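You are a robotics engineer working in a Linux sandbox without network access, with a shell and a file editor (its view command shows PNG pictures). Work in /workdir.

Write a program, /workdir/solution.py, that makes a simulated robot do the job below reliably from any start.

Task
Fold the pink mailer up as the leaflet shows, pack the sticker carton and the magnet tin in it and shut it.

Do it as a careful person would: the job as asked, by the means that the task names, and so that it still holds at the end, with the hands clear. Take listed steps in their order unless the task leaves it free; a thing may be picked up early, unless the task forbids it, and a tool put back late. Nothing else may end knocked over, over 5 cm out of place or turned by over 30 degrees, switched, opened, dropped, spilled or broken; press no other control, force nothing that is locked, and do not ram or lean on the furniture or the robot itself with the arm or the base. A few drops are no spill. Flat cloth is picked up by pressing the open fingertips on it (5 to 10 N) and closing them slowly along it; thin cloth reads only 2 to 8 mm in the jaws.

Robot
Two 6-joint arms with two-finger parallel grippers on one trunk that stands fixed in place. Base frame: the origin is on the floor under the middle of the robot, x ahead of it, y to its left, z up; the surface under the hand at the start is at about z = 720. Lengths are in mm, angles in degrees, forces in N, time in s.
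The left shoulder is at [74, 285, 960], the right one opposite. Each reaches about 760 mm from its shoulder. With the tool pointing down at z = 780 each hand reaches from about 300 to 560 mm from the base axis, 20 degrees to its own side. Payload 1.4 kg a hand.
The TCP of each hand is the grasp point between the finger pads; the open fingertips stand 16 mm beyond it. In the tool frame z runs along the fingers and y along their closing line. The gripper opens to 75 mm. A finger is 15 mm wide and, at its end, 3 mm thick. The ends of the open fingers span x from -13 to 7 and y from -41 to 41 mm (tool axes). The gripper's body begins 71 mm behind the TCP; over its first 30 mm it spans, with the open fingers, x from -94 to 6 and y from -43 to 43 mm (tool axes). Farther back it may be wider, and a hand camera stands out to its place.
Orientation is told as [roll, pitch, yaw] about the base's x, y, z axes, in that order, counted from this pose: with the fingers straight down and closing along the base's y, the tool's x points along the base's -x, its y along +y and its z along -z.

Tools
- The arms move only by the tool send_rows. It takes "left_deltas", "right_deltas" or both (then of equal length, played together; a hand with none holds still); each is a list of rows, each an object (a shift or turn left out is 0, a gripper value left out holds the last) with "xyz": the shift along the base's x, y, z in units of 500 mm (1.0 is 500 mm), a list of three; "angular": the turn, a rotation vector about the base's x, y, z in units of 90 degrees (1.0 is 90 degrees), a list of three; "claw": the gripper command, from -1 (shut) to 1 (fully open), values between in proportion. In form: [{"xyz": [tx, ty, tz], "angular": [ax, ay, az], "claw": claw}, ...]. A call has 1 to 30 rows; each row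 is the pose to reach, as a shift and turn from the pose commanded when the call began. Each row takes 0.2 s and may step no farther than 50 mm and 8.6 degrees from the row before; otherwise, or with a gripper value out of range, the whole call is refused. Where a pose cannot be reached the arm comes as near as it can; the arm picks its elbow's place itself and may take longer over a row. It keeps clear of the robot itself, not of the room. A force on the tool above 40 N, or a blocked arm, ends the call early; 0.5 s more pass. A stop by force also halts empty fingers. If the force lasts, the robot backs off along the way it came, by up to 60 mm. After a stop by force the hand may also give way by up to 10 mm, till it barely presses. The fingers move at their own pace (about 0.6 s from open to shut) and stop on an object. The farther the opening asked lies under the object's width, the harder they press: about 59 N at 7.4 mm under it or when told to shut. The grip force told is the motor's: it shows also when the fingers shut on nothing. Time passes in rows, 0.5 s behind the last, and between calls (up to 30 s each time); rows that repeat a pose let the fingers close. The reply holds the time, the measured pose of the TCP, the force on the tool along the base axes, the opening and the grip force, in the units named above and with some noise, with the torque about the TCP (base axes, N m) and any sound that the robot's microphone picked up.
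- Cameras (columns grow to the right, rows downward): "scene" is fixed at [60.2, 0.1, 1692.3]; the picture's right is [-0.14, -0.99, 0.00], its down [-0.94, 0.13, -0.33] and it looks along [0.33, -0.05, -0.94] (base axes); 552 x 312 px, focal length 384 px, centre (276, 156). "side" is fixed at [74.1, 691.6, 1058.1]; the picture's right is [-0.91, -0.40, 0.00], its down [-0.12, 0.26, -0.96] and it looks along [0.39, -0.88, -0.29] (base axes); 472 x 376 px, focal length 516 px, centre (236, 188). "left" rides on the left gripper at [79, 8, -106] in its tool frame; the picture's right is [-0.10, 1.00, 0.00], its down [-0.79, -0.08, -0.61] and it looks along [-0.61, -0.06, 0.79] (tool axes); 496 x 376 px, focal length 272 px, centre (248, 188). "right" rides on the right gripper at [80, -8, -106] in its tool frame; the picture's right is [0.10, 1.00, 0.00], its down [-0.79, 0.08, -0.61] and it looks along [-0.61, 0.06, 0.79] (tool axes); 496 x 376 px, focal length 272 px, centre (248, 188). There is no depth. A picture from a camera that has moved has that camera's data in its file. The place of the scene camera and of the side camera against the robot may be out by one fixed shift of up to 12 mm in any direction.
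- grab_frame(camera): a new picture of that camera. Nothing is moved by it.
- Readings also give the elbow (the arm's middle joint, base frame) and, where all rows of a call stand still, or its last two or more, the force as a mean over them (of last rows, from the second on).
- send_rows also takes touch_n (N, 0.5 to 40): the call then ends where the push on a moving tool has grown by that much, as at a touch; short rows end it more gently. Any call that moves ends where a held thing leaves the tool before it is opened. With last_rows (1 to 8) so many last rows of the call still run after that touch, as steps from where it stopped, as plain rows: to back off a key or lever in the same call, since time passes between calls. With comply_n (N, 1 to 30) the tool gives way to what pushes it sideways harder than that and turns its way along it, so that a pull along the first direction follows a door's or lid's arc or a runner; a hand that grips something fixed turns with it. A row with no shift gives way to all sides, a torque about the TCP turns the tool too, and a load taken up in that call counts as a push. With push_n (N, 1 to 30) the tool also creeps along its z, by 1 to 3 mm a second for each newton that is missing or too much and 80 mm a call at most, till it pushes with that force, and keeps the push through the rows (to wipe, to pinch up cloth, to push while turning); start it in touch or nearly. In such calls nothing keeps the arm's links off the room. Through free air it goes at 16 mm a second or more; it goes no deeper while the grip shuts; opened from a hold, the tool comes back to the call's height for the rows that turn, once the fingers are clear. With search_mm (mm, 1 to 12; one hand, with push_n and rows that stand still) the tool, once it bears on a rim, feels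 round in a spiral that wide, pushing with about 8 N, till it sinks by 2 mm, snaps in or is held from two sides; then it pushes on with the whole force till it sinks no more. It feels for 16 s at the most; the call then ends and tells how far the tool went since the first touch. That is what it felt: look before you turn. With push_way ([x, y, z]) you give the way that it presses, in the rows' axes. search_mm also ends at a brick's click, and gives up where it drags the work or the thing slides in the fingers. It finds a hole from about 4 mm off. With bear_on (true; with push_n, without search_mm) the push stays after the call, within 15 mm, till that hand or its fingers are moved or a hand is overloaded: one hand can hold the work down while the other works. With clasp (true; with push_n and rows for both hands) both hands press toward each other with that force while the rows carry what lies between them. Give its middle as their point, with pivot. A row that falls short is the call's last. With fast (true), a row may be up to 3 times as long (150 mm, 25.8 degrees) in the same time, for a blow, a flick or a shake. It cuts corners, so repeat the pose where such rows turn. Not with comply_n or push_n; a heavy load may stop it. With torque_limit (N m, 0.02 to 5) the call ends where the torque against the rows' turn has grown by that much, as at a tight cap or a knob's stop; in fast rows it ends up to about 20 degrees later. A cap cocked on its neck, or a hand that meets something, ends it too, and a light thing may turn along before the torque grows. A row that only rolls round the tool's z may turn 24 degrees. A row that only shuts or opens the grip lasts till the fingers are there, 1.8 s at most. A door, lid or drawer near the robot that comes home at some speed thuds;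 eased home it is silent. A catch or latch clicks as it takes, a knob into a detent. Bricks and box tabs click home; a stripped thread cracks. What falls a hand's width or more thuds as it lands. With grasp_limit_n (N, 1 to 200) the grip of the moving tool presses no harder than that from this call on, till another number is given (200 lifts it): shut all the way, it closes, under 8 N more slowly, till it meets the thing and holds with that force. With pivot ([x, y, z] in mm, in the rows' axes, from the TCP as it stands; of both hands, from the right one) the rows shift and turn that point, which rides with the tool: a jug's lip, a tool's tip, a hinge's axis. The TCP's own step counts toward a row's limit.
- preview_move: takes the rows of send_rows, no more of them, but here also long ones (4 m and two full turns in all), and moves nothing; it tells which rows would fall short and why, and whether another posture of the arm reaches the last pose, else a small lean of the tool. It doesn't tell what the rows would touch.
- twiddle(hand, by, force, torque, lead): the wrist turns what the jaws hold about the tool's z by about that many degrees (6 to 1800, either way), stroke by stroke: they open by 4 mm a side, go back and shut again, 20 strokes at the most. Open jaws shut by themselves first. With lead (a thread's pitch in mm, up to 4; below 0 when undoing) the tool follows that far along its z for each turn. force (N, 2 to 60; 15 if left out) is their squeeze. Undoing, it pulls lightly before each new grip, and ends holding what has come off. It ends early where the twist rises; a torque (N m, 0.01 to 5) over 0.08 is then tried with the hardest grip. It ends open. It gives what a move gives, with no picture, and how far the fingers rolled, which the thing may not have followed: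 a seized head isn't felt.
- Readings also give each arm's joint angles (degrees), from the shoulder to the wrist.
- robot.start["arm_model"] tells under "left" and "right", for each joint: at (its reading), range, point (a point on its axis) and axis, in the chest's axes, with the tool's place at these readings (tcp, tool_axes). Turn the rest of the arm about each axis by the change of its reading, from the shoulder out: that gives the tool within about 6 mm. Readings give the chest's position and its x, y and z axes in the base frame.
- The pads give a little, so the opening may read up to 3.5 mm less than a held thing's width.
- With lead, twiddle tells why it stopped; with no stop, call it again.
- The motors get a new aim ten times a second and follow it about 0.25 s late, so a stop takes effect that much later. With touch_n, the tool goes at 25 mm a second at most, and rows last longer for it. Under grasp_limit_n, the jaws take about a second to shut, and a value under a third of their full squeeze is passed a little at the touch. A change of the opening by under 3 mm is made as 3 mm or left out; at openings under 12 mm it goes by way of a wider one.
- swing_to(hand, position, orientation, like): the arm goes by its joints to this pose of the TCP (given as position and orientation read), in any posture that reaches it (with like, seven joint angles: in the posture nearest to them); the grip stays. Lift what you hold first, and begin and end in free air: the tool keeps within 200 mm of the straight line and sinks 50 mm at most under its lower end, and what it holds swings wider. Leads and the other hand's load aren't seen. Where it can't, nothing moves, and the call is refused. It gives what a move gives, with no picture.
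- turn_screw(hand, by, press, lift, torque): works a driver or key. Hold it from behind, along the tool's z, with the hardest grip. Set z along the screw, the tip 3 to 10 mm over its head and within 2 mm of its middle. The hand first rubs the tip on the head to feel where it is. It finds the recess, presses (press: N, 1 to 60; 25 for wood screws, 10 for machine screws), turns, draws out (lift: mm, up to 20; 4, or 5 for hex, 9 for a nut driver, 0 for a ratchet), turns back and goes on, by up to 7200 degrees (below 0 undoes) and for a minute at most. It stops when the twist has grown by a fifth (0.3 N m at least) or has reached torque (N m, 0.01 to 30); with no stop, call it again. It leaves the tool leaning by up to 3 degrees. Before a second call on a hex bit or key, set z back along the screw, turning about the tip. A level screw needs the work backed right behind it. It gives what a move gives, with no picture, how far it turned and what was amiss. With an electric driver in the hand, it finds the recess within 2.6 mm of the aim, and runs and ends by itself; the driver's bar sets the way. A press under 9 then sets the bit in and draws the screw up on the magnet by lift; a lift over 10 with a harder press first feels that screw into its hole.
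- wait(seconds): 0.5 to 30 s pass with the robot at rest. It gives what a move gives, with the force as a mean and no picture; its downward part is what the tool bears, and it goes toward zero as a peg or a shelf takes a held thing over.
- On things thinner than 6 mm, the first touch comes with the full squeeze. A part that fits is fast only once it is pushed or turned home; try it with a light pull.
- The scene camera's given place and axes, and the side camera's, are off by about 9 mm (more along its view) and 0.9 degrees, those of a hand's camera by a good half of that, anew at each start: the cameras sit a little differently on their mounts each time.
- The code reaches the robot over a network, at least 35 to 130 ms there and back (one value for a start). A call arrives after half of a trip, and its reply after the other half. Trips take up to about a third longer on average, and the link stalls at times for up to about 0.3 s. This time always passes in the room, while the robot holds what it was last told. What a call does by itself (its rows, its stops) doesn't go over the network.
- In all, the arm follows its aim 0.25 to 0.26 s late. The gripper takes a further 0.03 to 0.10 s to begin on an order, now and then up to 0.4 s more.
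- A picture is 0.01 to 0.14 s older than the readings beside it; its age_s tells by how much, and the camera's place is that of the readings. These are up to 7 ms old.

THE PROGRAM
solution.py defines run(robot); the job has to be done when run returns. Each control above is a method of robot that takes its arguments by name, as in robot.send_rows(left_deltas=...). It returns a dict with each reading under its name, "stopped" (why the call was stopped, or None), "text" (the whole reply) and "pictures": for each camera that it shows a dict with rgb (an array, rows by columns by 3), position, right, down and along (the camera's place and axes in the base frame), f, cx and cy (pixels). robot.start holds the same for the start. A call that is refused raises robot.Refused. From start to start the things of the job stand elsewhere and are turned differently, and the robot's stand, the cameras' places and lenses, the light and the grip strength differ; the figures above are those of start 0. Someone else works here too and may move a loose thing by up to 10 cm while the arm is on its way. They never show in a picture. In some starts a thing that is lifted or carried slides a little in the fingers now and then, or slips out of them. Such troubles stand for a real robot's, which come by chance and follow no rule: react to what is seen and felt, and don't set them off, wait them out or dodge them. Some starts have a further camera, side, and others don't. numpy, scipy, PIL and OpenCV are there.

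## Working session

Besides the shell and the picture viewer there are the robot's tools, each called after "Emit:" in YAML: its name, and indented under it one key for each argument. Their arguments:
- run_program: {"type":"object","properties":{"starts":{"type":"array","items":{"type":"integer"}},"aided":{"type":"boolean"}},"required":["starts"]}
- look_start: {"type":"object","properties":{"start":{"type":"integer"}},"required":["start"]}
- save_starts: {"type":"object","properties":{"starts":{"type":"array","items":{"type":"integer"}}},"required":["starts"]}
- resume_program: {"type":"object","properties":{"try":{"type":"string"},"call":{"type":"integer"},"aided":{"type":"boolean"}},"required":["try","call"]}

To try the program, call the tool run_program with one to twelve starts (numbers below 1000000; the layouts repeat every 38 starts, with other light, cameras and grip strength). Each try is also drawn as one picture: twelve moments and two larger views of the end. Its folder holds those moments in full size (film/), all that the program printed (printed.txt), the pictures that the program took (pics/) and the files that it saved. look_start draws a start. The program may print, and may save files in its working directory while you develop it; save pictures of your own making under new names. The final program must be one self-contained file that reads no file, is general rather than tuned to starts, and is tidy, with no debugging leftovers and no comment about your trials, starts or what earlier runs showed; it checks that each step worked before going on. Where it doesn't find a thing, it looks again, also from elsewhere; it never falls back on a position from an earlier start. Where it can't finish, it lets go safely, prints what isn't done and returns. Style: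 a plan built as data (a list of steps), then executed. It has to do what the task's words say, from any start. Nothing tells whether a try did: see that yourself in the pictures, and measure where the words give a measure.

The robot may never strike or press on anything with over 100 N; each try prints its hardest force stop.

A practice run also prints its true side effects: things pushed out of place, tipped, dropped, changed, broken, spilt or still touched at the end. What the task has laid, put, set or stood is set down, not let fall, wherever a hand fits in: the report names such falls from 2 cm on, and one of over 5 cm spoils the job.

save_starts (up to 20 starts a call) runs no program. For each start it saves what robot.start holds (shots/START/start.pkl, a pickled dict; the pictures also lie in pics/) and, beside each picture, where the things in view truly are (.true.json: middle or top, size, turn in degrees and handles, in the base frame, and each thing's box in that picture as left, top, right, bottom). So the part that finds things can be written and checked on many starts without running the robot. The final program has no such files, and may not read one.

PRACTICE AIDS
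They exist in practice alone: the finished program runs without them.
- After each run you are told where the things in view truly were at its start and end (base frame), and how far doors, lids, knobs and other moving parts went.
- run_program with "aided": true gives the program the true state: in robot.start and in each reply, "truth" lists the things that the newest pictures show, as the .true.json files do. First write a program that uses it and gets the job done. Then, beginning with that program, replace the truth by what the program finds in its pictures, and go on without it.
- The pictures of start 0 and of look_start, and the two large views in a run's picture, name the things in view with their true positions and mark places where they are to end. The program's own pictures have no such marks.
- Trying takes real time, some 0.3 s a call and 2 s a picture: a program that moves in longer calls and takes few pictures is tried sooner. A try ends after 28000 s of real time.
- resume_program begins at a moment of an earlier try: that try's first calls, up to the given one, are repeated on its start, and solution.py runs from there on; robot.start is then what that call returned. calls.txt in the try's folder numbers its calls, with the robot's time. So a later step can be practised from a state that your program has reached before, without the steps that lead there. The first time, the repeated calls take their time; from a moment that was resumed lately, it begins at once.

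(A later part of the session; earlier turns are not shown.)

```bash
cd /workdir; cat src/60_hand.py src/62_moving.py src/64_box.py
```

```text
# ---------------------------------------------------------------- strokes
# Strokes are told in the mailer's frame, mirrored so that x points to one chosen end of it. An attitude is how far
# the wrist leans toward that end and toward the front, and how far the camera is turned from the front to that end.

NO_FORCE, FULL_GRIP = np.zeros(3), 200
Key = namedtuple("Key", "tip attitude width force", defaults=(0.0, NO_FORCE))
END = {"left": -1, "right": 1}
OUT, BACK = np.array([1.0, 0.0, 0.0]), np.array([0.0, 1.0, 0.0])


def ray(way, angle, length=1.0, toward=UP):
    """A way turned toward another, square to it, by an angle."""
    return length * (np.cos(np.radians(angle)) * way + np.sin(np.radians(angle)) * toward)


def ramp(*points):
    return lambda angle: np.interp(angle, *zip(*points))


def ways_of(lean, pitch, roll):
    """The ways in which the fingers and the camera point."""
    return np.array([-np.tan(np.radians(lean)), np.tan(np.radians(pitch)), -1]), ray(-BACK, roll, 1, OUT)


def across(way, lean):
    """The attitude in which the fingers close along a way and the wrist leans that way."""
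    return lean * way[0], -lean * way[1], 90 * abs(way[1])


class Hand:
    """One hand at work on the mailer as it lies now."""

    def __init__(self, job, name, end=None):
        self.job, self.rig, self.name, self.arm = job, job.rig, name, job.arms[name]
        self.mirror = np.array([end or END[name], 1, 1])

    def pose(self, key, place=None):
        ways = key.attitude if len(key.attitude) == 2 else ways_of(*key.attitude)
        return (self.job.mailer.place if place is None else place) @ tool_at(*(self.mirror * np.array([key.tip, *ways])))

    @property
    def tip(self):
        return self.mirror * apply(inverse(self.job.mailer.place), self.arm.tip)

    @property
    def push(self):
        return self.mirror * (self.arm.push() @ self.job.mailer.place[:3, :3])

    def look(self, *ranges):
        return self.job.track(*ranges, hands=(self.name,))

    def stroke(self, keys, step=10.0, **options):
        axes = self.job.mailer.place[:3, :3] * self.mirror
        path = [(self.arm.pressing(self.pose(key), axes @ key.force), key.width) for key in keys]
        if self.rig.move({self.name: path}, step=step, **options):
            raise Trouble(f"the {self.name} hand was stopped")

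    def follow(self, keys, most=6.0):
        """Goes through some poses one by one, each time with the force that the last one took."""
        for key in keys:
            self.stroke([key._replace(force=key.force + capped(self.push, most))])

    def reach(self, key, back=45.0):
        """Comes to a pose in free air along the fingers."""
        pose = self.pose(key)
        starts = [shifted(pose, -share * back * pose[:3, 2]) for share in (1, 0.8, 0.6)]
        self.job.go(self.name, max(starts, key=lambda start: min(self.arm.margin(start), 3)), key.width)
        self.stroke([key], 15)
        self.rig.settle({self.name: pose}, 1.5)

    def set_down(self, key):
        """Sets the fingertips down and keeps them pressed there."""
        free = key._replace(force=NO_FORCE)
        self.reach(free._replace(tip=key.tip + 10 * UP), 40)
        self.stroke([free._replace(tip=key.tip - 3 * UP), key], 6)

    def ease(self, force):
        """Keeps the fingertips where they are, pressing down with less force."""
        self.rig.move({self.name: [self.arm.pressing(self.arm.pose, -force * UP)]}, step=8)

    def withdraw(self, back=70.0, width=None):
        """Stops pressing and draws the fingers straight back."""
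        pose = self.arm.pose
        if width is not None:
            self.rig.move({self.name: [pose]}, step=15)
            self.grip(width, grasp_limit_n=FULL_GRIP)
        self.rig.move({self.name: [pose, shifted(pose, -back * pose[:3, 2])]}, step=15)

    def grip(self, width, **options):
        self.rig.move({self.name: [(self.arm.aim, width)]}, hold=2, **options)

    def sweep(self, crease, way, end, radius, lean, most=22.0):
        """Pushes a flap round its crease with the fingertips, leading them by the force it takes. Tells how far it got."""
        angle = -90.0
        for _ in range(30):
            offset = self.tip - crease
            angle, last = (np.degrees(np.arctan2(offset @ UP, offset @ way)) + 60) % 360 - 60, angle
            force = max(0.0, self.push @ ray(way, angle + 90))
            if angle > end - 2 or force > most:
                break
            lead, more = (14, 0.5) if angle > last + 7 else (7, 2.5)
            self.stroke([Key(crease + ray(way, a, radius(a)), across(way, lean(a)), 0, ray(way, a + 82, force + more))
                         for a in np.linspace(angle, min(angle + lead, end + 2), 3)[1:]], 8)
        return angle

    def rock(self, crease, way, length):
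        """Raises a flat flap a little: one finger stands beside its crease, the other takes its edge, and the hand rocks."""
        def key(angle, span, width=0.0, force=27.0):
            inner = crease + (length - min(span, 71)) * way
            return Key(inner + ray(way, angle, span / 2), across(way, -angle), width, -force * UP)

        self.set_down(key(-3, FULL_WIDTH, FULL_WIDTH))
        self.stroke([key(-3, 69)], hold=4, grasp_limit_n=16)
        for angle in (8, 16, 24, 31):
            self.stroke([key(angle, 67)], 6, swing=4)
        self.stroke([key(31, 68, FULL_WIDTH, 8)], hold=2, grasp_limit_n=FULL_GRIP)
        self.stroke([Key(key(31, 68).tip + 8 * way + rise * UP, across(way, lean), FULL_WIDTH)
                     for rise, lean in ((25, -25), (55, -5))], 30)

    def slip_under(self, crease, way, length, lean):
        """Slides the shut fingers along the table under the edge of a flap that is raised a little."""
        self.reach(Key(crease + (length + 16) * way + 10 * UP, across(way, lean)), 35)
        self.stroke([Key(crease + (length + out) * way + CARD / 2 * UP, across(way, lean)) for out in (11, -14)], 7)

# ---------------------------------------------------------------- moving the mailer

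def stands_at(job, goal, within=(15, 5)):
    return np.all(np.array(apart(job.mailer.place, goal)) < within)


def fingertip_pose(arm, tip):
    """A pose with the fingertips at a point, leaning no more than the arm's reach asks for."""
    out = unit([tip[0] - 60, tip[1] - 300 * arm.side, 0])
    poses = {lean: tool_at(tip, ray(-UP, lean, 1, out) - (0, 0.2 * arm.side, 0), np.array([-1, 0.5 * arm.side, 0]))
             for lean in range(0, 36, 5)}
    return poses[max(poses, key=lambda lean: min(arm.margin(poses[lean]), 18) - lean / 20)]


def drag_path(arm, places):
    """The poses of a hand whose fingertips ride on the blank, as far to the hand's side as it can follow."""
    surround = np.array([(0, 0), (16, 0), (-16, 0), (0, 16), (0, -16)])
    spots = [spot + CARD / 2 * UP for spot in CARD_GRID if panel_at(spot[:2] + surround).all()]

    def merit(spot):
        way = np.array([apply(place, spot) - apply(place, (0, 15, 0)) for place in places])
        return min(arm.side * way[:, 1].min(), 150) - 0.4 * abs(way[:, 0].mean()) + 2 * min(way[:, 0].min() + 90, 0)

    for spot in sorted(spots, key=merit, reverse=True):
        tips = [apply(place, spot) for place in places]
        first, last = fingertip_pose(arm, tips[0]), fingertip_pose(arm, tips[-1])
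        poses = [between(first, last, share) for share in np.linspace(0, 1, len(places))]
        poses = [shifted(pose, tip - apply(pose, TIP)) for pose, tip in zip(poses, tips)]
        if min(map(arm.margin, poses)) > 10:
            aims = [shifted(poses[0], 45 * UP)] + [arm.pressing(pose, 4 * unit(tips[-1] - tips[0]) - 7 * UP) for pose in poses]
            if all(arm.margin(aim) > 5 and beam_gap(arm.balls(aim)) > 8 for aim in aims):
                return poses
    raise Trouble(f"the {arm.name} hand cannot reach the blank")


def drag(job, goal):
    """Presses the fingertips of both hands on the flat blank and slides it to a place, clear of the leaflet."""
    rig, places = job.rig, [between(job.mailer.place, goal, share) for share in np.linspace(0, 1, 7)]
    places[1:] = [job.station(yaw_of(place), place[1, 3], place[0, 3]) for place in places[1:]]
    paths = {name: drag_path(arm, places) for name, arm in job.arms.items()}
    for name in HANDS:
        job.go(name, shifted(paths[name][0], 45 * UP), 0)
    rig.move({name: [shifted(path[0], 10 * UP)] for name, path in paths.items()})
    rig.settle({name: shifted(path[0], 10 * UP) for name, path in paths.items()}, 2, 1)
    rig.move({name: [job.arms[name].pressing(path[0], -7 * UP)] for name, path in paths.items()}, step=7)
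    for stage in (1, 2, 3, 4, 5, 6, 6):
        rig.move({name: [arm.pressing(paths[name][stage], capped(arm.push() * (1, 1, 0), 4) - 7 * UP)]
                  for name, arm in job.arms.items()}, step=12)
    rig.move({name: [arm.pose, shifted(arm.pose, 45 * UP)] for name, arm in job.arms.items()})
    job.mailer = job.mailer.but(place=places[-1])


def slide_blank(job, goal):
    """Drags the flat blank to a place, stroke by stroke."""
    for _ in range(8):
        if stands_at(job, goal):
            return
        share = 1 / np.ceil((np.array(apart(job.mailer.place, goal)) / (150, 48)).max())
        drag(job, between(job.mailer.place, goal, share))
        job.track()
    raise Trouble("the blank does not follow the fingers")


def take_front(job, hand, goal, lean):
    """Takes the raised front wall and sets the mailer to a place with it. Tells how the hand then holds it."""
    mailer, front = job.mailer, job.mailer.angles["front"]
    key = Key(40 * OUT - FLOOR_Y * BACK + ray(-BACK, front, 39), (lean, 87 - front, 90), 0.5)
    hand.reach(key._replace(width=36), 55)
    hand.grip(0.5)
    job.rig.move({hand.name: [shifted(hand.pose(key, between(mailer.place, goal, share)), UP)
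                              for share in np.linspace(0, 1, 9)[1:]]}, step=15, swing=6)
    job.mailer = mailer.but(place=goal)
    job.rig.settle({hand.name: hand.pose(key)}, 1.5)
    return key


def hold_front(job, holder, goal):
    holder.stroke([take_front(job, holder, goal, 42)._replace(force=-15 * UP)], 6)


def bring(job, goal, within=(15, 5)):
    """Brings the mailer to a place: by its front wall once that stands."""
    if job.mailer.angles["front"] < 60:
        return slide_blank(job, goal)
    for _ in range(3):
        if stands_at(job, goal, within):
            return
        name = "left" if job.mailer.place[0, 0] + goal[0, 0] > -0.7 else "right"
        hand = Hand(job, name)
        job.go(other(name), PARKED[other(name)])
        take_front(job, hand, goal, 12)
        hand.withdraw(60, 36)
        job.track()
    if not stands_at(job, goal, 2 * np.array(within)):
        raise Trouble("the mailer does not follow the hand")

# ---------------------------------------------------------------- folding the box

FACING = -90.0
STRIP_CREASE, STRIP_END = (TOP_X + INNER_X) / 2 * OUT, 61.0


def lay_crosswise(job):
    """Lays the mailer with its front toward one hand and its lid toward the other, and gives those hands."""
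    end = -1 if job.mailer.place[0, 0] > 0 else 1
    bring(job, job.station(90 + 90 * end, 40 * end))
    return [Hand(job, name, end) for name in HANDS[::end]]


def hold(hand, tip, way, lean, against):
    """Holds the mailer down against a hand that works on a flap lying that way."""
    hand.set_down(Key(tip + CARD * UP, across(-way, lean), 0, against * way - 28 * UP))


def start_flap(job, hand, name, crease, way, length):
    """Sees to it that a flap stands off the table far enough for the fingertips to get under it."""
    for _ in range(4):
        if job.mailer.angles[name] > 8:
            return
        hand.rock(crease, way, length)
        job.assume({name: 12.0})
        job.track({name: range(0, 31, 6)})
    raise Trouble(f"the {name} flap stays flat")


def lay_over(hand, crease, way, radius, lean):
    """Pushes a wall over till it lies nearly flat on the floor, so that it springs back to upright."""
    hand.sweep(crease, way, 166, ramp((0, 50), (60, radius)), lean, most=24)
    hand.stroke([Key(crease + ray(way, angle, 45), across(way, lean(angle))) for angle in range(160, 50, -20)], 9)


def raise_front(job):
    worker, holder = lay_crosswise(job)
    crease, way = np.array([25, -FLOOR_Y, 0]), -BACK
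    start_flap(job, worker, "front", crease, way, WALL)
    hold(holder, np.array([25, 28, 0]), way, 30, 3)
    worker.slip_under(crease, way, WALL, 50)
    lay_over(worker, crease, way, 45, ramp((20, 50), (80, 38)))
    job.assume({"front": 90.0, "left front ear": -42.0, "right front ear": -42.0})
    worker.withdraw()
    holder.withdraw()


def raise_back(job):
    holder, worker = lay_crosswise(job)
    crease, way, attitude = np.array([25, FLOOR_Y, 0]), BACK, across(BACK, 45)
    if job.mailer.angles["back"] < 8:
        start_flap(job, worker, "tuck", np.array([25, TUCK_Y, 0]), way, TUCK_END - TUCK_Y)
    hold(holder, np.array([25, -16, 0]), way, 15, 6)
    worker.slip_under(crease, way, TUCK_END - FLOOR_Y - 3, 45)
    if job.mailer.angles["back"] < 40:
        worker.sweep(crease, way, 95, ramp((0, 200), (30, 190), (60, 165)), ramp((0, 45)))
        worker.stroke([Key(crease + ray(way, angle, radius), attitude) for angle, radius in ((60, 165), (25, 165), (10, 110))], 20)
    worker.stroke([Key(crease + ray(way, 15, 50), attitude)], 15)
    lay_over(worker, crease, way, 50, ramp((0, 45)))
    worker.stroke([Key(crease + out * way + 25 * UP, attitude) for out in (110, 200)], 20)
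    job.assume({"back": 86.0, "lid": -36.0, "left back ear": -40.0, "right back ear": -40.0})
    holder.withdraw(90)


def fold_ear(job, hand, wall):
    """Pushes an ear round, low down so that its wall is not tilted, till it lies nearly against the wall."""
    name, away = f"{hand.name} {wall} ear", BACK if wall == "back" else -BACK
    hinge = EAR_X * OUT + FLOOR_Y * away + ray(away, job.mailer.angles[wall], 14)

    def key(angle, force=0.0, off=7.0, radius=38.0):
        attitudes = ((50, 0, 0), (50, 30, -25), (32, 40, 25)) if wall == "back" else ((45, 15, 20), (45, 10, -20), (45, 10, -20))
        attitude = [np.interp(angle, (0, 90, 160), column) for column in zip(*attitudes)]
        push = ray(OUT, angle + 90, 1, -away)
        return Key(hinge + ray(OUT, angle, radius, -away) - off * push, attitude, 0, force * push)

    splay = (EAR_END - EAR_X) * np.sin(np.radians(max(0, -job.mailer.angles[name])))
    outside = key(0, off=splay + 20, radius=27)
    hand.reach(outside if wall == "back" else outside._replace(attitude=(38, 10, 80)))
    hand.stroke([key(0, 0.5, 15, 30)] + [key(angle, 0.5 + angle / 100) for angle in range(16, 161, 16)])
    hand.stroke([key(angle) for angle in (140, 120, 100, 80, 60)] + [key(55, off=35)], 15)
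    job.assume({name: 85.0})


def ears_out(job, side):
    return [wall for wall in ("back", "front") if job.mailer.angles[f"{side} {wall} ear"] < 74]


def fold_ears(job, side):
    bring(job, job.station(FACING, room=(218, -200 * END[side], 55)), (9, 5))
    worker, holder = Hand(job, side), Hand(job, other(side))
    holder.set_down(Key(np.array([42, -12, CARD]), (0, 18, 0), 30, -25 * UP))
    for wall in ears_out(job, side):
        fold_ear(job, worker, wall)
    worker.withdraw()
    holder.withdraw()


def hold_ear(job, holder):
    """Takes a back ear, stands the back wall upright with it and presses the mailer down."""
    angle, crease = job.mailer.angles[f"{holder.name} back ear"], FLOOR_Y * BACK + CARD / 2 * UP

    def key(wall, width, force=NO_FORCE, lean=0.0):
        tip = turn(OUT, wall - 90) @ (EAR_X * OUT + ray(OUT, angle, 34, -BACK) + CARD / 2 * UP)
        return Key(crease + tip, (lean, max(wall - 70, 0), 90 - angle), width, force)

    wall = min(job.mailer.angles["back"], 86)
    holder.reach(key(wall, 26), 70)
    holder.stroke([key(wall, 0.5)], hold=3)
    holder.stroke([key(90, 0.5, -3 * UP), key(90, 0.5, -22 * UP, -3)], 6, swing=4)
    job.assume({"back": 90.0})


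def cup(outer, roll, radius, slack=0.0, width=None, lean=None, force=NO_FORCE):
    """The key with one fingertip on the side's inner wall and the other behind its outer wall, or at a width and lean."""
    inner = FLOOR_X * OUT + ray(OUT, outer, WALL) + ray(OUT, outer + np.clip(roll - 20, 0, 90), INNER_X - TOP_X)
    inner += ray(OUT, outer + roll, radius) + ray(OUT, outer + roll - 90, CARD / 2) + CARD / 2 * UP
    if width is None:
        span = (FLOOR_X + CARD / 2) * OUT + ray(OUT, outer, min(27, inner[2] - 2)) - inner
        width, lean = np.linalg.norm(span) + slack, np.degrees(np.arctan2(-span[2], span[0]))
    return Key(inner + ray(OUT, -lean, width / 2), (lean, 12, 0), width, force)


def peel(hand, crease, way, length):
    """Creases a flat flap by the friction of the shut fingertips on its edge, so that it stays raised a little."""
    attitude = across(way, 4)
    hand.set_down(Key(crease + (length + 11) * way, attitude, 0, -5 * UP))
    edge = crease + (length + 2.5) * way
    hand.stroke([Key(edge, attitude, 0, force) for force in (-3 * way - 5 * UP, -8 * way - 5 * UP, -8 * way)], 7)
    for angles in ((5, 10, 18), (28, 38), (45, 52)):
        hand.stroke([Key(crease + ray(way, angle, length + 2.5), attitude, 0, ray(way, angle, -9) + ray(way, angle + 90, 1.5))
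                     for angle in angles], 7)
    hand.stroke([Key(crease + ray(way, angle, length + out), attitude) for angle, out in ((50, 6), (36, 22))], 12)


def roll_of(job, side):
    return job.mailer.angles[f"{side} top"] + job.mailer.angles[f"{side} inner"]


def side_ranges(side):
    return {f"{side} outer": range(0, 91, 15), f"{side} top, {side} inner": (0, 10, 20, 30, 45, 60, 90)}


def stands(job, side):
    """Whether a side's outer wall stays upright, as it does only once the inner wall holds it."""
    return job.mailer.angles[f"{side} outer"] > 78


def crease_side(job, hand):
    """Sees to it that a side's outer wall is creased, by lifting the strip along an arc on which the fingertips need not slide."""
    for _ in range(5):
        outer, roll = job.mailer.angles[f"{hand.name} outer"], roll_of(job, hand.name)
        if outer > 18:
            return
        if 2 * outer + roll < 5:
            peel(hand, STRIP_CREASE, OUT, STRIP_END)
            job.assume({f"{hand.name} top": 7.0, f"{hand.name} inner": 7.0})
            hand.look({f"{hand.name} top, {hand.name} inner": (0, 4, 8, 16)})
            continue
        roll = max(30, roll + 10)
        hand.slip_under(STRIP_CREASE, OUT, STRIP_END, 50)
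        hand.stroke([cup(angle, roll, 40, 0, 0, 50, -OUT) for angle in (8, 25)])
        hand.follow([cup(angle, roll, 40, 0, 0, 50) for angle in (45, 66)])
        hand.stroke([cup(angle, 30, 44, 0, 0, 50) for angle in (45, 25, 5)], 15)
        job.assume({f"{hand.name} outer": 30.0})
        hand.withdraw(45)
        hand.look(side_ranges(hand.name))
    raise Trouble(f"the {hand.name} side stays flat")


def raise_side(job, hand):
    """Raises a side's creased outer wall with its inner wall between the open fingers."""
    def behind(outer, clear=0.0, force=0.0):
        tip = FLOOR_X * OUT + ray(OUT, outer, np.interp(outer, (45, 87), (40, 27))) + ray(OUT, outer - 90, CARD / 2 + clear)
        return Key(tip + CARD / 2 * UP - ray(OUT, -55, FULL_WIDTH / 2), (55, 12, 0), FULL_WIDTH, ray(OUT, outer + 90, force))

    outer = job.mailer.angles[f"{hand.name} outer"]
    if roll_of(job, hand.name) > 65:
        hand.reach(behind(outer, 5), 60)
        return hand.follow([behind(angle, 0, 0.5) for angle in np.linspace(outer, 87, 5)[1:]])
    hand.reach(cup(0, 20, 44, 0, 0, 50), 45)
    hand.stroke([cup(8, 30, 34, 0, 0, 50), cup(25, 30, 32, 0, 0, 50, -OUT)])
    hand.follow([cup(50, 35, 29, 0, 0, 52), cup(68, 40, 26, 0, 30, 55), cup(80, 45, 26, 0, 55, 55), cup(86, 60, 29, 0, 68, 55),
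                 cup(87, 75, 33, 6)])


def astride(width, height, down=0.0, opening=None, pitch=12.0):
    """The key with the upright fingers on both faces of a side wall."""
    return Key(np.array([FLOOR_X + CARD / 2 - width / 2, 0, height]), (0, pitch, 0), width if opening is None else opening,
               -down * UP)


def roll_inner_wall(hand):
    """Rolls the inner wall down over the ears."""
    hand.follow([cup(*values) for values in ((87, 90, 37, 4), (87, 105, 41), (88, 120, 44), (89, 135, 47), (90, 150, 48))])
    hand.stroke([astride(32, 15, 3)])
    hand.stroke([astride(14, 15, 0, 32)])


def seat_tabs(job, hand):
    """Squeezes the inner wall against the outer one and works it down in a light grip till its tabs click."""
    clicks = job.rig.clicks
    hand.grip(4)
    if not 2.5 * CARD < hand.arm.width < 5 * CARD:
        raise Trouble(f"the {hand.name} side's two walls are not between the fingers")
    for squeeze in (14, 20, 17):
        hand.stroke([astride(10, 17, 0, 14)], hold=2)
        hand.grip(0, grasp_limit_n=squeeze)
        for down, pitches in ((12, (12,)), (21, (12,)), (27, (12, 21, 3, 12)), (27, (21, 3, 21, 3, 12))):
            if job.rig.clicks == clicks and hand.tip[2] > 6:
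                hand.stroke([astride(9.5, 12, down, 0, pitch) for pitch in pitches], swing=6)
        if job.rig.clicks > clicks:
            return


def fold_side(job, side):
    """Raises a side's outer wall, rolls its inner wall over the ears and presses the tabs into their slots."""
    bring(job, job.station(FACING), (15, 8))
    worker, holder = Hand(job, side), Hand(job, other(side))
    if holder.name in job.locked:
        holder.set_down(Key(np.array([30, -12, CARD]), (12, 18, 0), 0, -2 * OUT - 27 * UP))
    else:
        hold_ear(job, holder)
    worker.look()
    if stands(job, side):
        worker.reach(astride(14, 15, 0, 32), 70)
    else:
        job.rig.clicks = 0
        crease_side(job, worker)
        raise_side(job, worker)
        roll_inner_wall(worker)
    holder.ease(8)
    seat_tabs(job, worker)
    folded = {f"{side} {part}": 90.0 for part in SIDE_PARTS}
    job.assume(folded)
    worker.withdraw(68, 20)
    job.go(side, PARKED[side])
    holder.withdraw(80, None if holder.name in job.locked else 24)
    job.track(side_ranges(side))
    for along in (0, -30, 30):
        if stands(job, side) and side not in job.locked:
            job.assume(folded)
            worker.set_down(Key(np.array([86.5, along, 63]), (0, 12, 90), 0, -22 * UP))
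            worker.withdraw(45)
            if job.rig.clicks >= 2:
                job.locked.add(side)
```

```bash
cd /workdir; cat src/66_lid.py src/70_packing.py src/80_plan.py; cat dev/trk2.py; cat dev/looks.py
```

```text
# ---------------------------------------------------------------- the lid

LID_RANGES = {"back": range(60, 101, 10), "lid": range(-60, 31, 10)}


def lid_axes(job, angle=None):
    """The middle of the lid's hinge, the way from there along the lid, and the way its inside faces."""
    back, lid = job.mailer.angles["back"], job.mailer.angles["lid"] if angle is None else angle
    return FLOOR_Y * BACK + CARD / 2 * UP + ray(BACK, back, WALL), ray(BACK, back + lid), ray(BACK, back + lid + 90)


@contextlib.contextmanager
def turned_toward(job, side, turned=14, aside=0, x=WORK_X):
    """One hand holds the mailer by its front wall, turned a little toward the other hand, which is given."""
    worker, holder = Hand(job, side), Hand(job, other(side))
    job.go(side, PARKED[side])
    hold_front(job, holder, job.station(FACING - turned * END[side], aside * END[side], x))
    worker.look(LID_RANGES)
    yield worker
    job.go(side, PARKED[side])
    holder.withdraw(60, 30)


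def fold_tuck(job):
    """Takes the tuck flap from the side and turns it over, letting the lid give way backward."""
    def key(lid, tuck, width=0.5):
        hinge, along, inward = lid_axes(job, lid)
        radial = ray(along, tuck, 1, inward)
        return Key(hinge + (TUCK_Y - LID_Y) * along + 27 * radial + 52 * OUT,
                   (-ray(radial, 60, 1, OUT), ray(radial, 150, 1, OUT)), width)

    with turned_toward(job, "right", 13, 30, 420) as hand:
        lid, tuck = job.mailer.angles["lid"], job.mailer.angles["tuck"]
        hand.reach(key(lid, tuck, 40), 50)
        hand.grip(0.5)
        for angles in np.linspace((lid, tuck), (-55, 130), 7)[1:]:
            hand.stroke([key(*angles)], 12, swing=6)
        hand.stroke([key(*angles) for angles in np.linspace((-55, 130), (-15, 70), 5)[1:]], 12, swing=6)
        job.assume({"lid": -25.0, "tuck": 65.0})
        hand.withdraw(60, 30)


def bend_wing(job, hand):
    """Takes a wing by its edge and turns it in."""
    def key(angle, width=0.5):
        radial = ray(OUT, angle, 1, inward)
        slant = np.interp(angle, (0, 90), (20, 10))
        return Key(hinge + 60 * along + WING_X * OUT + 25 * radial,
                   (-ray(radial, slant, 1, along), -ray(radial, slant + 90, 1, along)), width)

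    hinge, along, inward = lid_axes(job)
    name = f"{hand.name} wing"
    hand.reach(key(job.mailer.angles[name], 36), 50)
    hand.grip(0.5)
    for angles in np.linspace(job.mailer.angles[name], 118, 9)[1:].reshape(-1, 2):
        hand.stroke([key(angle) for angle in angles], 12, swing=7)
    hand.stroke([key(angle) for angle in np.linspace(118, 62, 5)[1:]], 12, swing=7)
    job.assume({name: 58.0})
    hand.withdraw(60, 30)


def flatten_wing(job, hand):
    """Pushes a half folded wing over with one finger while the other passes behind the lid, and squeezes it flat."""
    def key(out, depth, width, push=0.0, lift=0.0):
        return Key(hinge + 42 * along + out * OUT + (depth - width / 2) * inward,
                   (-ray(OUT, 13, 1, along), -ray(OUT, 103, 1, along)), width, lift * inward - push * OUT)

    hinge, along, inward = lid_axes(job)
    name = f"{hand.name} wing"
    hand.reach(key(WING_X + 12 + 32 / np.tan(np.radians(job.mailer.angles[name])), 30, 52), 50)
    for values in ((95, 31, 52, 4, 1), (82, 31, 52, 6, 0.5), (68, 28, 46, 6), (56, 24, 36, 6), (46, 20, 28, 6)):
        hand.stroke([key(*values)])
    hand.grip(10)
    job.assume({name: 90.0})
    hand.stroke([key(50, 62, FULL_WIDTH)], hold=2)
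    hand.stroke([key(120, 62, FULL_WIDTH)], 15)


def fold_wing(job, side):
    name = f"{side} wing"
    with turned_toward(job, side) as hand:
        if job.mailer.angles[name] < 45:
            bend_wing(job, hand)
            hand.look(LID_RANGES, {name: range(0, 101, 10)})
        if job.mailer.angles[name] >= 45:
            flatten_wing(job, hand)


def gape_of(job):
    return 180 - job.mailer.angles["back"] - job.mailer.angles["lid"]


def hold_ridge(holder):
    """Presses one finger on a side wall's top, with the other against its outer face so that it cannot slip inside."""
    key = Key(np.array([88, 3, 57]), (54, 10, 0), 12)
    holder.reach(key._replace(tip=key.tip + ray(OUT, 36, 18)), 40)
    holder.stroke([key._replace(tip=key.tip - ray(OUT, 36, 2)), key._replace(force=-23 * UP)], 6)


def on_lid(job, gape, reach, slope, width=FULL_WIDTH, down=0.0, back=0.0, lift=0.0):
    """The key with one fingertip on the lid, so far from its hinge, and the other at a slope beyond its front edge."""
    hinge, along, inward = lid_axes(job, 180 - gape - job.mailer.angles["back"])
    pointing = ray(along, slope + 90, 1, inward)
    return Key(hinge + reach * along - (CARD / 2 + lift) * inward + ray(along, slope, width / 2, inward) - 2.5 * pointing,
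               (ray(pointing, 25, 1, -OUT), OUT), width, down * inward - back * along)


def tuck_in(job, hand, holder):
    """Swings the lid over with one finger and bends the tuck flap in behind the front wall with the other."""
    def swung(gape, **more):
        return key(gape, 97, gape - np.interp(gape, (40, 80), (14, 0)), **more)

    key = partial(on_lid, job)
    hold_ridge(holder)
    if holder.tip[2] < 44:
        raise Trouble(f"the {holder.name} hand has slipped off the side wall")
    hand.look()
    gape = gape_of(job)
    hand.reach(swung(gape, lift=np.interp(gape, (70, 115), (12, 22))), 70)
    for gapes in np.linspace(gape, 36, 8).reshape(-1, 2):
        hand.stroke([swung(gape, down=1.5) for gape in gapes])
    hand.stroke([key(36, 97, 40, 50, 1.5)], swing=6)
    hand.stroke([key(36, 94, 60, 36, 1.5, 1)], swing=6)
    for gape, reach in ((36, 85), (35, 77), (27, 77), (19, 77)):
        hand.follow([key(gape, reach, 60, 36)], 4)
        job.rig.settle({hand.name: hand.pose(key(gape, reach, 60, 36))}, 2, 2)
    hand.stroke([key(18, 78, 42, 46, 2.5, 1), key(17, 80, 17, 62, 2.5)], swing=6)
    holder.withdraw()


def shut_lid(job):
    """Tucks the flap in, unless it is in already, and presses the lid home."""
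    hand, holder = Hand(job, "right"), Hand(job, "left")
    if gape_of(job) > 85:
        bring(job, job.station(FACING - 26, -10), (15, 4))
    if gape_of(job) > 24:
        tuck_in(job, hand, holder)
    else:
        hand.reach(on_lid(job, 24, 82, 17, 62, lift=8), 50)
    for gape, down in ((12, 3), (6, 3), (0, 4), (0, 12), (0, 22)):
        hand.stroke([on_lid(job, gape, 82, gape, 62, down)])
    job.assume({"lid": 90.0, "tuck": 90.0})
    hand.withdraw(90)

# ---------------------------------------------------------------- the carton and the tin

THING_SIDE = {"carton": "left", "tin": "right"}
SEATS = {"carton": (frame(turn(UP, 90), (-21, 4, CARD)), 20), "tin": (frame(turn(UP, 180), (38, 2, CARD)), 8)}
GENTLE_GRIP, GOOD_MATCH, ASIDE_Y = 8, 0.33, 385.0


def find_thing(job, name):
    """Looks for a thing all over the table, and from elsewhere if it is hidden."""
    for spot in (None, (260, 500, 960), (400, 330, 1020), (380, 130, 1020)):
        for hand in (THING_SIDE[name], other(THING_SIDE[name])):
            if spot is not None:
                job.go(hand, tool_at(np.multiply(spot, (1, job.arms[hand].side, 1)), (0.2, 0, -1), -OUT), FULL_WIDTH)
            for camera in ("scene", hand):
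                place, match = spot_thing(job.rig.look(camera), name, np.array([450.0, 0.0]), 600)
                if match > GOOD_MATCH:
                    job.things[name] = place
                    return place
            job.go(hand, PARKED[hand])
    raise Trouble(f"the {name} is not to be seen")


def best_grasp(job, name, place, pitches):
    """The hand, the turn of a thing's frame and the tool's pose in that frame with which the thing is best taken."""
    def merit(option):
        hand, place, grasp = option
        arm, pose = job.arms[hand], place @ grasp
        margin = min(arm.margin(shifted(pose, rise * UP)) for rise in (0, 85))
        if margin < 0:
            return margin - 500
        balls = arm.balls(pose, THING_WIDTH[name] + 14)
        return min(margin, 25) + 4 * min(gap(balls, obstacles), beam_gap(balls), 8) + 10 * (hand == THING_SIDE[name]) + 3 * place[0, 0]

    job.things.pop(name, None)
    obstacles = job.obstacles()
    job.things[name] = place
    places = [place @ frame(turn(UP, yaw)) for yaw in range(0, 360, 180 if name == "carton" else 20)]
    grasps = [tool_at(4.5 * UP, ray(-UP, pitch, 1, OUT), -OUT) for pitch in pitches]
    return max(itertools.product(HANDS, places, grasps), key=merit)


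def level_at(job, place):
    return TABLE_Z + CARD * (panel_at(apply(inverse(job.mailer.place), place[:3, 3])[:2]) == 1)


def look_down(job, hand, target):
    """Takes a picture of a point from as steeply above it as the arm allows."""
    arm, obstacles = job.arms[hand], job.obstacles()
    job.go(other(hand), PARKED[other(hand)])
    out = unit((target - (60, 300 * arm.side, 0)) * (1, 1, 0))
    for slope, roll in itertools.product(range(5, 46, 5), (90, -90, 60, -60, 0)):
        sight, camera_side = ray(-UP, slope, 1, out), turn(UP, roll) @ -out
        pose = tool_at(target, ray(sight, 17, 1, camera_side), camera_side)
        pose = shifted(pose, target - 260 * sight - apply(pose, arm.mount[:3, 3]))
        if arm.margin(pose) > 5 and job.room(hand, pose, FULL_WIDTH, obstacles) > 20:
            job.go(hand, pose, FULL_WIDTH)
            break
    return job.rig.look(hand)


def pick_up(job, name, pitches):
    """Finds a thing, looks at it closely and takes it gently. Tells the hand and its pose in the thing's frame."""
    hand, place, grasp = best_grasp(job, name, find_thing(job, name), pitches)
    for _ in range(3):
        job.go(other(hand), PARKED[other(hand)])
        job.go(hand, shifted(place @ grasp, 80 * UP), FULL_WIDTH)
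        seen, match = spot_thing(job.rig.look(hand), name, place[:3, 3], 120, level_at(job, place))
        if match < GOOD_MATCH:
            seen, match = spot_thing(look_down(job, hand, place[:3, 3]), name, place[:3, 3], 120, level_at(job, place))
        if match < GOOD_MATCH:
            raise Trouble(f"the {name} is no longer there")
        shift = np.linalg.norm(seen[:2, 3] - place[:2, 3])
        hand, place, grasp = best_grasp(job, name, seen, pitches)
        if shift < 12:
            break
    arm, pose = job.arms[hand], place @ grasp
    job.go(hand, shifted(pose, 80 * UP), FULL_WIDTH if place[2, 3] == TABLE_Z else THING_WIDTH[name] + 12)
    job.rig.move({hand: [shifted(pose, 24 * UP)]}, step=20)
    job.rig.settle({hand: shifted(pose, 24 * UP)}, 1.5)
    if job.rig.move({hand: [shifted(arm.aim, -26 * UP)]}, step=7) or arm.tip[2] > place[2, 3] + THING_HEIGHT - 4:
        raise Trouble(f"the fingers do not get round the {name}")
    job.rig.settle({hand: pose}, 1.5, 2)
    job.rig.move({hand: [(arm.aim, 0)]}, hold=4, grasp_limit_n=GENTLE_GRIP)
    del job.things[name]
    job.carried = (hand, pose)
    return hand, grasp


def carry(job, name, goal, height, pitches, detour=lambda start: []):
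    """Takes a thing from wherever it lies, carries it at a height and sets it down at a place. Tells the hand."""
    def move(*poses, **options):
        if abs(arm.width - THING_WIDTH[name]) > 7 or job.rig.move({hand: list(poses)}, carrying=True, **options):
            raise Trouble(f"the {name} is not firmly in the fingers")

    hand, grasp = pick_up(job, name, pitches)
    arm, above = job.arms[hand], shifted(goal @ grasp, height * UP)
    move(shifted(arm.aim, height * UP), step=15)
    move(*[shifted(above, point - goal[:3, 3]) for point in detour(arm.tip)], above, step=25, swing=6)
    job.rig.settle({hand: above}, 1.5)
    move(shifted(arm.aim, (10 - height) * UP), shifted(arm.aim, (-3 - height) * UP), step=8)
    move((arm.aim, THING_WIDTH[name] + 10), hold=2, grasp_limit_n=FULL_GRIP)
    job.carried = None
    job.rig.move({hand: [shifted(arm.aim, 90 * UP)]}, step=20)
    return hand


def put_aside(job, name):
    """Sets a thing down where neither the blank nor the hands will come, unless it is there already."""
    find_thing(job, name)
    if not is_aside(job, name):
        goal = on_table(job.station(0)[0, 3] + 25, ASIDE_Y * job.arms[THING_SIDE[name]].side, 0)
        hand = carry(job, name, goal, 14, (10, 22, -5))
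        job.go(hand, PARKED[hand])
        find_thing(job, name)


def is_aside(job, name):
    return name in job.things and abs(job.things[name][1, 3]) > ASIDE_Y - 25


def pack(job, name):
    """Sets a thing on its seat in the mailer, with the hand at a pitch that clears the lid's wings, and looks at it there."""
    def before_the_wings(start):
        along = np.clip(apply(inverse(job.mailer.place), start)[0], -190, 190)
        return apply(job.mailer.place, [(along, -35, CARD), (seat[0, 3], -35, CARD)])

    job.track()
    bring(job, job.station(FACING), (40, 20))
    seat, pitch = SEATS[name]
    hand = carry(job, name, job.mailer.place @ seat, 82, (pitch,), before_the_wings)
    job.track()
    goal = (job.mailer.place @ seat)[:3, 3]
    seen, match = spot_thing(look_down(job, hand, goal), name, goal, 40, goal[2])
    if match > GOOD_MATCH and np.linalg.norm(seen[:3, 3] - goal) < 10:
        job.packed.add(name)
    job.go(hand, PARKED[hand])

# ---------------------------------------------------------------- the plan

def survey(job):
    """Finds the blank, learns the arms and the cameras from it, and finds the leaflet."""
    for hand in HANDS:
        job.go(hand, PARKED[hand], FULL_WIDTH)
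    job.mailer = calibrate(job.rig, find_blank(job.rig.look("scene")))
    job.leaflet = find_leaflet(job.rig.look("scene"), job.mailer)


def let_go(job):
    """Sets down what is carried, opens the hands and takes them clear."""
    if job.carried:
        hand, pose = job.carried
        if job.arms[hand].width > 30:
            job.rig.move({hand: [shifted(pose, (job.arms[hand].pose[2, 3] - pose[2, 3]) * UP), pose]}, step=12)
        job.carried = None
    for name, arm in job.arms.items():
        job.rig.move({name: [arm.pose]}, step=15)
        job.rig.move({name: [(arm.aim, min(FULL_WIDTH, arm.width + 16))]}, hold=2, grasp_limit_n=FULL_GRIP)
    for name, arm in job.arms.items():
        if arm.tip[2] < TABLE_Z + 190:
            with contextlib.suppress(Trouble):
                job.rig.move({name: [shifted(arm.aim, -70 * arm.aim[:3, 2])]}, step=15)
    for name in HANDS:
        with contextlib.suppress(Trouble):
            job.go(name, PARKED[name])


def folded(name, least):
    return lambda job: job.mailer.angles[name] >= least


def ear_ranges(side):
    return [{f"{side} {wall} ear": range(-60, 151, 15)} for wall in ("front", "back")]


# A step: its name, what does it, the ranges in which to look for the angles that it changes, and what shows that it is done.
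Step = namedtuple("Step", "name act ranges done tries", defaults=(4,))

PLAN = [
    Step("find the blank and the leaflet", survey, None, lambda job: job.leaflet is not None),
    *[Step(f"put the {name} out of the way", partial(put_aside, name=name), None, partial(is_aside, name=name))
      for name in THING_SIDE],
    Step("raise the front wall", raise_front,
         [{"front": range(0, 131, 10)}] + [{f"{side} front ear": range(-75, 1, 15)} for side in HANDS], folded("front", 80)),
    Step("raise the back wall", raise_back,
         [{"back": range(0, 111, 10), "lid": range(-60, 16, 15)}] + [{f"{side} back ear": range(-75, 1, 15)} for side in HANDS],
         folded("back", 78)),
    *[Step(f"fold the {side} ears in", partial(fold_ears, side=side), [LID_RANGES] + ear_ranges(side),
           lambda job, side=side: not ears_out(job, side)) for side in HANDS[::-1]],
    *[Step(f"fold and lock the {side} side", partial(fold_side, side=side), [LID_RANGES, side_ranges(side)],
           lambda job, side=side: side in job.locked) for side in HANDS[::-1]],
    Step("fold the left wing", partial(fold_wing, side="left"), [LID_RANGES, {"left wing": range(0, 121, 10)}],
         folded("left wing", 84)),
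    Step("fold the tuck flap", fold_tuck, [LID_RANGES, {"tuck": range(0, 121, 10)}], folded("tuck", 52)),
    Step("fold the right wing", partial(fold_wing, side="right"), [LID_RANGES, {"right wing": range(0, 121, 10)}],
         folded("right wing", 84)),
    *[Step(f"pack the {name}", partial(pack, name=name), None, lambda job, name=name: name in job.packed) for name in THING_SIDE],
    Step("shut the lid", shut_lid, [{"lid": range(-40, 96, 9), "tuck": (65, 90)}], lambda job: gape_of(job) < 13),
]


def attempt(job, step, action):
    """Tells whether an action went through. Where it did not, the hands let go."""
    try:
        action(job)
    except (Trouble, job.rig.robot.Refused) as trouble:
        print(f"Trying to {step.name}: {trouble}")
        let_go(job)
        return False
    return True


def carry_out(job, step):
    """Does a step and looks at what came of it, till it is done or its tries are used up."""
    seen = True
    for _ in range(step.tries):
        if seen and step.done(job):
            break
        if seen:
            attempt(job, step, step.act)
        seen = step.ranges is None or attempt(job, step, lambda job: job.track(*step.ranges))
    return seen and step.done(job)


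def run(robot):
    job = Job(robot)
    for number, step in enumerate(PLAN):
        if not carry_out(job, step):
            print("Not done:", "; ".join(step.name for step in PLAN[number:]))
            break
    else:
        print("The mailer is folded, packed and shut.")
    let_go(job)
import glob,os,collections,multiprocessing as mp
exec(open('/workdir/dev/looks.py').read())
R=pickle.load(open('/tmp/trk/stage1.pkl','rb'))
def fine(n):
    k=n.replace('left ','').replace('right ','')
    return {'front ear':range(-60,151,7),'back ear':range(-60,151,7),'wing':range(0,121,6),'tuck':range(0,121,6)}.get(k)
def one(r):
    todo=[n for g in r['ranges'] for names in g for n in names.split(', ') if fine(n)]
    if not todo: return []
    d=load_look(r['f']); P=d['P']; M=r['M']; out=[]
    ev=[];thr=[]
    for p,c in zip(P,r['cams']):
        p.camera=c
        pink=p.pinkness>p.level
        lf=p.covered([apply(r['leaflet'],LEAFLET_GRID[[0,17,-1,-18]]+(0,0,15))])>0
        ev.append((p.evidence(),p.free*np.where(pink,1.*~lf,-1).astype(np.float32)))
        _,_,px,nm=visible_rim(p,c,np.array(list(M.frames().values()))); _,s=find_steps(p,px,nm,3)
        thr.append(max(6,.25*np.percentile(np.append(s,0),95)))
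    for n in todo:
        if n not in d['true']: continue
        rows=[]
        for a in fine(n):
            H=M.but({n:a}); fr=np.array(list(H.frames().values())); ol=H.outlines(); row=[]
            for p,e,t in zip(P,ev,thr):
                _,_,px,nm=visible_rim(p,p.camera,fr); o,s=find_steps(p,px,nm,3); cv=p.covered(ol)
                k=(np.linalg.norm(p.eye-M.place[:3,3])/p.focal)**2
                row.append((len(s),(s>t).sum(),((s>t)*np.exp(-o**2/8)).sum(),(e[0]*cv).sum(),(e[1]*cv).sum(),k))
            rows.append(row)
        out.append(dict(f=r['f'],n=n,true=d['true'][n],got=d['got'].angles[n],prior=d['prior'].angles[n],A=np.array(fine(n)),S=np.array(rows)))
    return out
if __name__=='__main__':
    with mp.Pool(2) as p: O=sum(p.map(one,R,4),[])
    pickle.dump(O,open('/tmp/trk/scan.pkl','wb')); print(len(O))
exec(open('/workdir/dev/off.py').read())
def load_look(path):
    d=pickle.load(open(path,'rb')); P=[]
    for n,png,cam,f,c,level,slack,free in d['pics']:
        rgb=cv2.imdecode(png,1)
        p=Picture(dict(rgb=rgb,right=cam[:3,0],down=cam[:3,1],along=cam[:3,2],position=cam[:3,3],f=f,cx=c[0]+.5,cy=c[1]+.5),level)
        p.slack=slack; p.free=np.unpackbits(free)[:p.pink.size].reshape(p.pink.shape).astype(np.float32); p.name=n; P.append(p)
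    d['P']=P; return d
def draw(P,M,out,scale=2,cams=None,names=None):
    tiles=[]
    for i,p in enumerate(P):
        cam=p.camera if cams is None else cams[i]
        pts=np.vstack([p.project(o,cam) for o in M.outlines()]); c=(pts.min(0)+pts.max(0))/2; h=min(np.ptp(pts,axis=0).max()/2+8,190)
        s=250*scale/2/h; A=np.float32([[s,0,s*(h-c[0])],[0,s,s*(h-c[1])]])
        im=cv2.warpAffine(p.rgb.astype(np.uint8),A,(250*scale,250*scale),flags=cv2.INTER_CUBIC)
        for n,o in zip(NAMES,M.outlines()):
            if names and n in names: cv2.polylines(im,[((p.project(o,cam)@A[:,:2].T+A[:,2])*8).astype(np.int32)],True,(0,255,0),1,cv2.LINE_AA,3)
        tiles.append(im)
    im=np.hstack(tiles)
    if out: cv2.imwrite(out,im[...,::-1])
    return im
```

```bash
cd /workdir; cat dev/harness.py; cat dev/lg.sh; grep -n "####\|Trying" runs/068_start28/log.txt | tail -20
```

```text
# ================================================================ DEV HARNESS
import pickle, os, time, traceback, glob, sys, types
np.set_printoptions(suppress=True, linewidth=200, precision=1)
CHEAT=False; UNTIL=None; SAVE=True
_LOG=None
def log(*a):
    global _LOG
    if _LOG is None: _LOG=open('log.txt','w')
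    print(*a,file=_LOG,flush=True)
TRUE={'front wall':'front','back wall':'back','lid':'lid','tuck flap':'tuck'}
for _s in ('left','right'): TRUE.update({f'{_s} {k}':f'{_s} {v}' for k,v in {'front ear':'front ear','back ear':'back ear','outer wall':'outer','wall top':'top','inner wall':'inner','lid wing':'wing'}.items()})
def short(n): return ''.join(w[0] for w in n.split()) if ' ' in n else n
class Spy:
    def __init__(s, robot, n=0):
        s._r=robot; s.start=robot.start; s.n=n; s.Refused=robot.Refused; s.T={}; s.last=robot.start; s.job=None; s.heard=[]; s.eat(robot.start)
    def eat(s,r):
        for t in r.get('truth') or []: s.T[t['name'].replace('pink mailer','').strip()]=t
    def angles(s): return {TRUE[n]:t['now'] for n,t in s.T.items() if n in TRUE and 'now' in t}
    def __getattr__(s,name):
        f=getattr(s._r,name)
        def call(**k):
            try: r=f(**k)
            except s.Refused as e: log('   REFUSED',name,e); raise
            s.n+=1; s.eat(r)
            if 'time_s' in r: s.last=r
            if r.get('stopped'): log('   [%d] stopped: %s'%(s.n,r['stopped']))
            if 'time_s' in r:
                extra=[l for l in r['text'].split('\n') if l and not l.startswith(('time_s','left_','right_','chest','left joints','right joints','stopped','stops so far'))]
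                if extra: log('   [%d]'%s.n,extra)
            return r
        return call
def _reg():
    m=types.ModuleType('<run_path>'); m.__dict__.update(globals()); sys.modules['<run_path>']=m
def _key(r): return (round(r['time_s'],2),tuple(r['left_position']),tuple(r['right_position']))
def checkpoint(job,number,tag=''):
    _reg(); spy=job.rig.robot
    if not SAVE: return
    spy.wait(seconds=0.5); job.rig.robot=None; job.rig.reply={k:v for k,v in spy.last.items() if k not in ('pictures','truth')}
    pickle.dump((_key(spy.last),spy.n,number,spy.T,job),open(f'ck_{spy.n:04d}.pkl','wb')); job.rig.robot=spy
    log(f'== checkpoint {spy.n} step {number} {tag} t={spy.last["time_s"]}')
def restore(robot):
    _reg()
    for p in sorted(glob.glob('/workdir/runs/*/ck_*.pkl'),reverse=True):
        if int(p.split('/')[3][:3])<65: break
        k,n,number,T,job=pickle.load(open(p,'rb'))
        if k==_key(robot.start):
            spy=Spy(robot,n); spy.T=T; job.rig.robot=spy; spy.job=job; return job,number
    raise SystemExit('no checkpoint')
_SEEN={}
def changes(spy):
    now={short(k):v for k,v in spy.angles().items()}; out=[]; m=spy.T.get('')
    if m: now.update(x=m['centre'][0],y=m['centre'][1],yaw=m['yaw'],tilt=m['tilt'])
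    for n,c in (('sticker carton','C'),('magnet tin','T')):
        if n in spy.T: now.update({c+a:v for a,v in zip('xyz',spy.T[n]['centre'])})
        if abs(v-_SEEN.get(k,0))>=1.5: out.append('%s=%.0f'%(k,v)); _SEEN[k]=v
    return ' '.join(out)
_send=Rig.send
def _send2(self,rows,options,*a):
    r=_send(self,rows,options,*a); job=self.robot.job
    names=[f.name for f in traceback.extract_stack() if f.name not in ('move','_send2','stroke','run','carry_out','_carry_out','<module>','travel','__enter__','__exit__')][-2:]
    I=inverse(job.mailer.place) if job.mailer else np.eye(4); f=lambda v:'('+','.join('%.0f'%x for x in v)+')'; g=lambda v:'(%.0f,%.0f,%.1f)'%tuple(v)
    A=self.arms; ch=changes(self.robot)
    if names[-1] not in ('go','settle') or ch:
        log('  %d'%self.robot.n,names[-1],*['%s%s w%s F%s'%(h[0],g(apply(I,A[h].tip)),'%.1f g%.0f'%(A[h].width,A[h].grip) if A[h].grip>2 and A[h].width>1 else '%.0f'%A[h].width,f(I[:3,:3]@A[h].push())) for h in rows],'|',ch)
    return r
Rig.send=_send2
def state(job):
    m=job.mailer; spy=job.rig.robot; t=spy.angles(); T=spy.T.get('')
    if m is None: return ''
    s='(%.0f,%.0f,%.0f)'%(*m.place[:2,3],yaw_of(m.place))
    if T: s+=' err(%.0f,%.0f,%.0f)'%(*(m.place[:2,3]-T['centre'][:2]),wrap(yaw_of(m.place)-T['yaw']))
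    return s+' '+' '.join(f'{short(n)}={a:.0f}'+(f'[{t[n]:.0f}]' if n in t and abs(t[n]-a)>4 else '') for n,a in m.angles.items() if abs(a)>3 or abs(t.get(n,0))>3)
_track=Job.track; _look=Rig.look; _PICS=[]
def _look2(self,name):
    p=_look(self,name); _PICS.append((name,p)); del _PICS[:-3]; return p
Rig.look=_look2
def _track2(self,*ranges,hands=HANDS,**k):
    prior=self.mailer; t0=time.process_time(); fit=_track(self,*ranges,hands=hands,**k); spy=self.rig.robot
    log(f'[{spy.n}] LOOK share {fit.share():.2f} n {fit.found.sum()} {time.process_time()-t0:.0f}s',state(self))
    if SAVE:
        _reg(); pics=[(n,cv2.imencode('.png',p.rgb.astype(np.uint8))[1],p.camera,p.focal,p.centre,p.level,p.slack,np.packbits(p.free>.5)) for n,p in _PICS[-1-len(hands):]]
        pickle.dump(dict(pics=pics,prior=prior,ranges=ranges,locked=set(self.locked),true=spy.angles(),place=spy.T.get(''),got=self.mailer),open(f'look_{spy.n:04d}.pkl','wb'))
    if CHEAT:
        fixed={f"{side} {part}" for side in self.locked for part in SIDE_PARTS}
        bad={n:a for n,a in spy.angles().items() if abs(a-self.mailer.angles[n])>(7 if ' ' not in n else 14) and n not in fixed}
        if bad: log('   CHEAT',bad); NOTE.append('cheat '+' '.join(f'{short(n)}={self.mailer.angles[n]:.0f}[{a:.0f}]' for n,a in bad.items())); self.assume(bad)
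    return fit
Job.track=_track2
NOTE=[]
_print=print
def print(*a,**k):
    if 'file' in k: return _print(*a,**k)
    log('PRINT',*a); NOTE.append(' '.join(map(str,a))[:110])
def _carry_out(job,number,step):
    tries=[0]
    def act(job):
        if tries[0]: checkpoint(job,number,'retry')
        tries[0]+=1; log(f'#### {step.name} try {tries[0]}'); step.act(job)
    checkpoint(job,number,step.name); n0=job.rig.robot.n; NOTE.clear()
    try: ok=carry_out(job,step._replace(act=act))
    except Exception: ok=False; log(traceback.format_exc()); NOTE.append(traceback.format_exc()[-300:])
    line=f'STEP {number} @{n0} {step.name}: {"ok" if ok else "FAILED"} x{tries[0]} {state(job)} {"; ".join(NOTE)}'; log(line)
    if tries[0]>1 or not ok or NOTE: _print(f'{number}@{n0} {step.name}: {"ok" if ok else "FAILED"} x{tries[0]}',"; ".join(NOTE)[:300])
    return ok
def begin(robot):
    if robot.start['time_s']>0.3: return restore(robot)
    spy=Spy(robot); job=spy.job=Job(spy); return job,0
def run(robot):
    job,first=begin(robot); t0=time.time()
    for number,step in list(enumerate(PLAN))[first:UNTIL]:
        if not _carry_out(job,number,step): break
    else: checkpoint(job,number+1,'end')
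    if UNTIL is None: let_go(job)
    _print('end',number,state(job),'real %.0fs'%(time.time()-t0))
#!/bin/bash
# lg.sh run_start 'from regex' 'to regex' [width]
awk "/$2/{f=1} f{print} f&&/$3/{if(n++||\"$2\"!~/$3/)exit}" /workdir/runs/$1/log.txt | grep -v "let_go\|^== check" | sed -E 's/ (front|back|lo|lt|li|lfe|lbe|ro|rt|ri|rfe|rbe)=90( |$)/ /g; s/ (front|back|lo|lt|li|lfe|lbe|ro|rt|ri|rfe|rbe)=90( |$)/ /g; s/ (front|back|lo|lt|li|lfe|lbe|ro|rt|ri|rfe|rbe)=90( |$)/ /g; s/^ +//; s/; the commanded pose.*//; s/\(the readings are.*//; s/ share//; s/-0([,)])/0\1/g; s/ \| *$//' | cut -c1-${4:-130}
18:#### put the carton out of the way try 1
30:#### put the tin out of the way try 1
43:#### raise the front wall try 1
103:#### raise the back wall try 1
149:#### fold the right ears in try 1
170:#### fold the right ears in try 2
181:#### fold the left ears in try 1
195:#### fold and lock the right side try 1
251:#### fold and lock the left side try 1
304:#### fold the left wing try 1
337:#### fold the tuck flap try 1
361:#### fold the right wing try 1
396:#### pack the carton try 1
401:PRINT Trying to pack the carton: the carton is not firmly in the fingers
408:#### pack the carton try 2
417:PRINT Trying to pack the carton: the carton is not firmly in the fingers
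424:#### pack the carton try 3
435:STEP 12 @580 pack the carton: ok x3 (416,-1,-103) err(3,-1,1) front=90 back=90 lid=-28 tuck=54 lo=90 lt=90 li=90 lfe=90 lbe=90 lw=92 ro=90 rt=90 ri=90 rfe=90 rbe=90 rw=94 Trying to pack the carton: the carton is not firmly in the fingers; Trying to pack the carton: the carton is not firmly in the fingers
437:#### pack the tin try 1
450:#### shut the lid try 1
```

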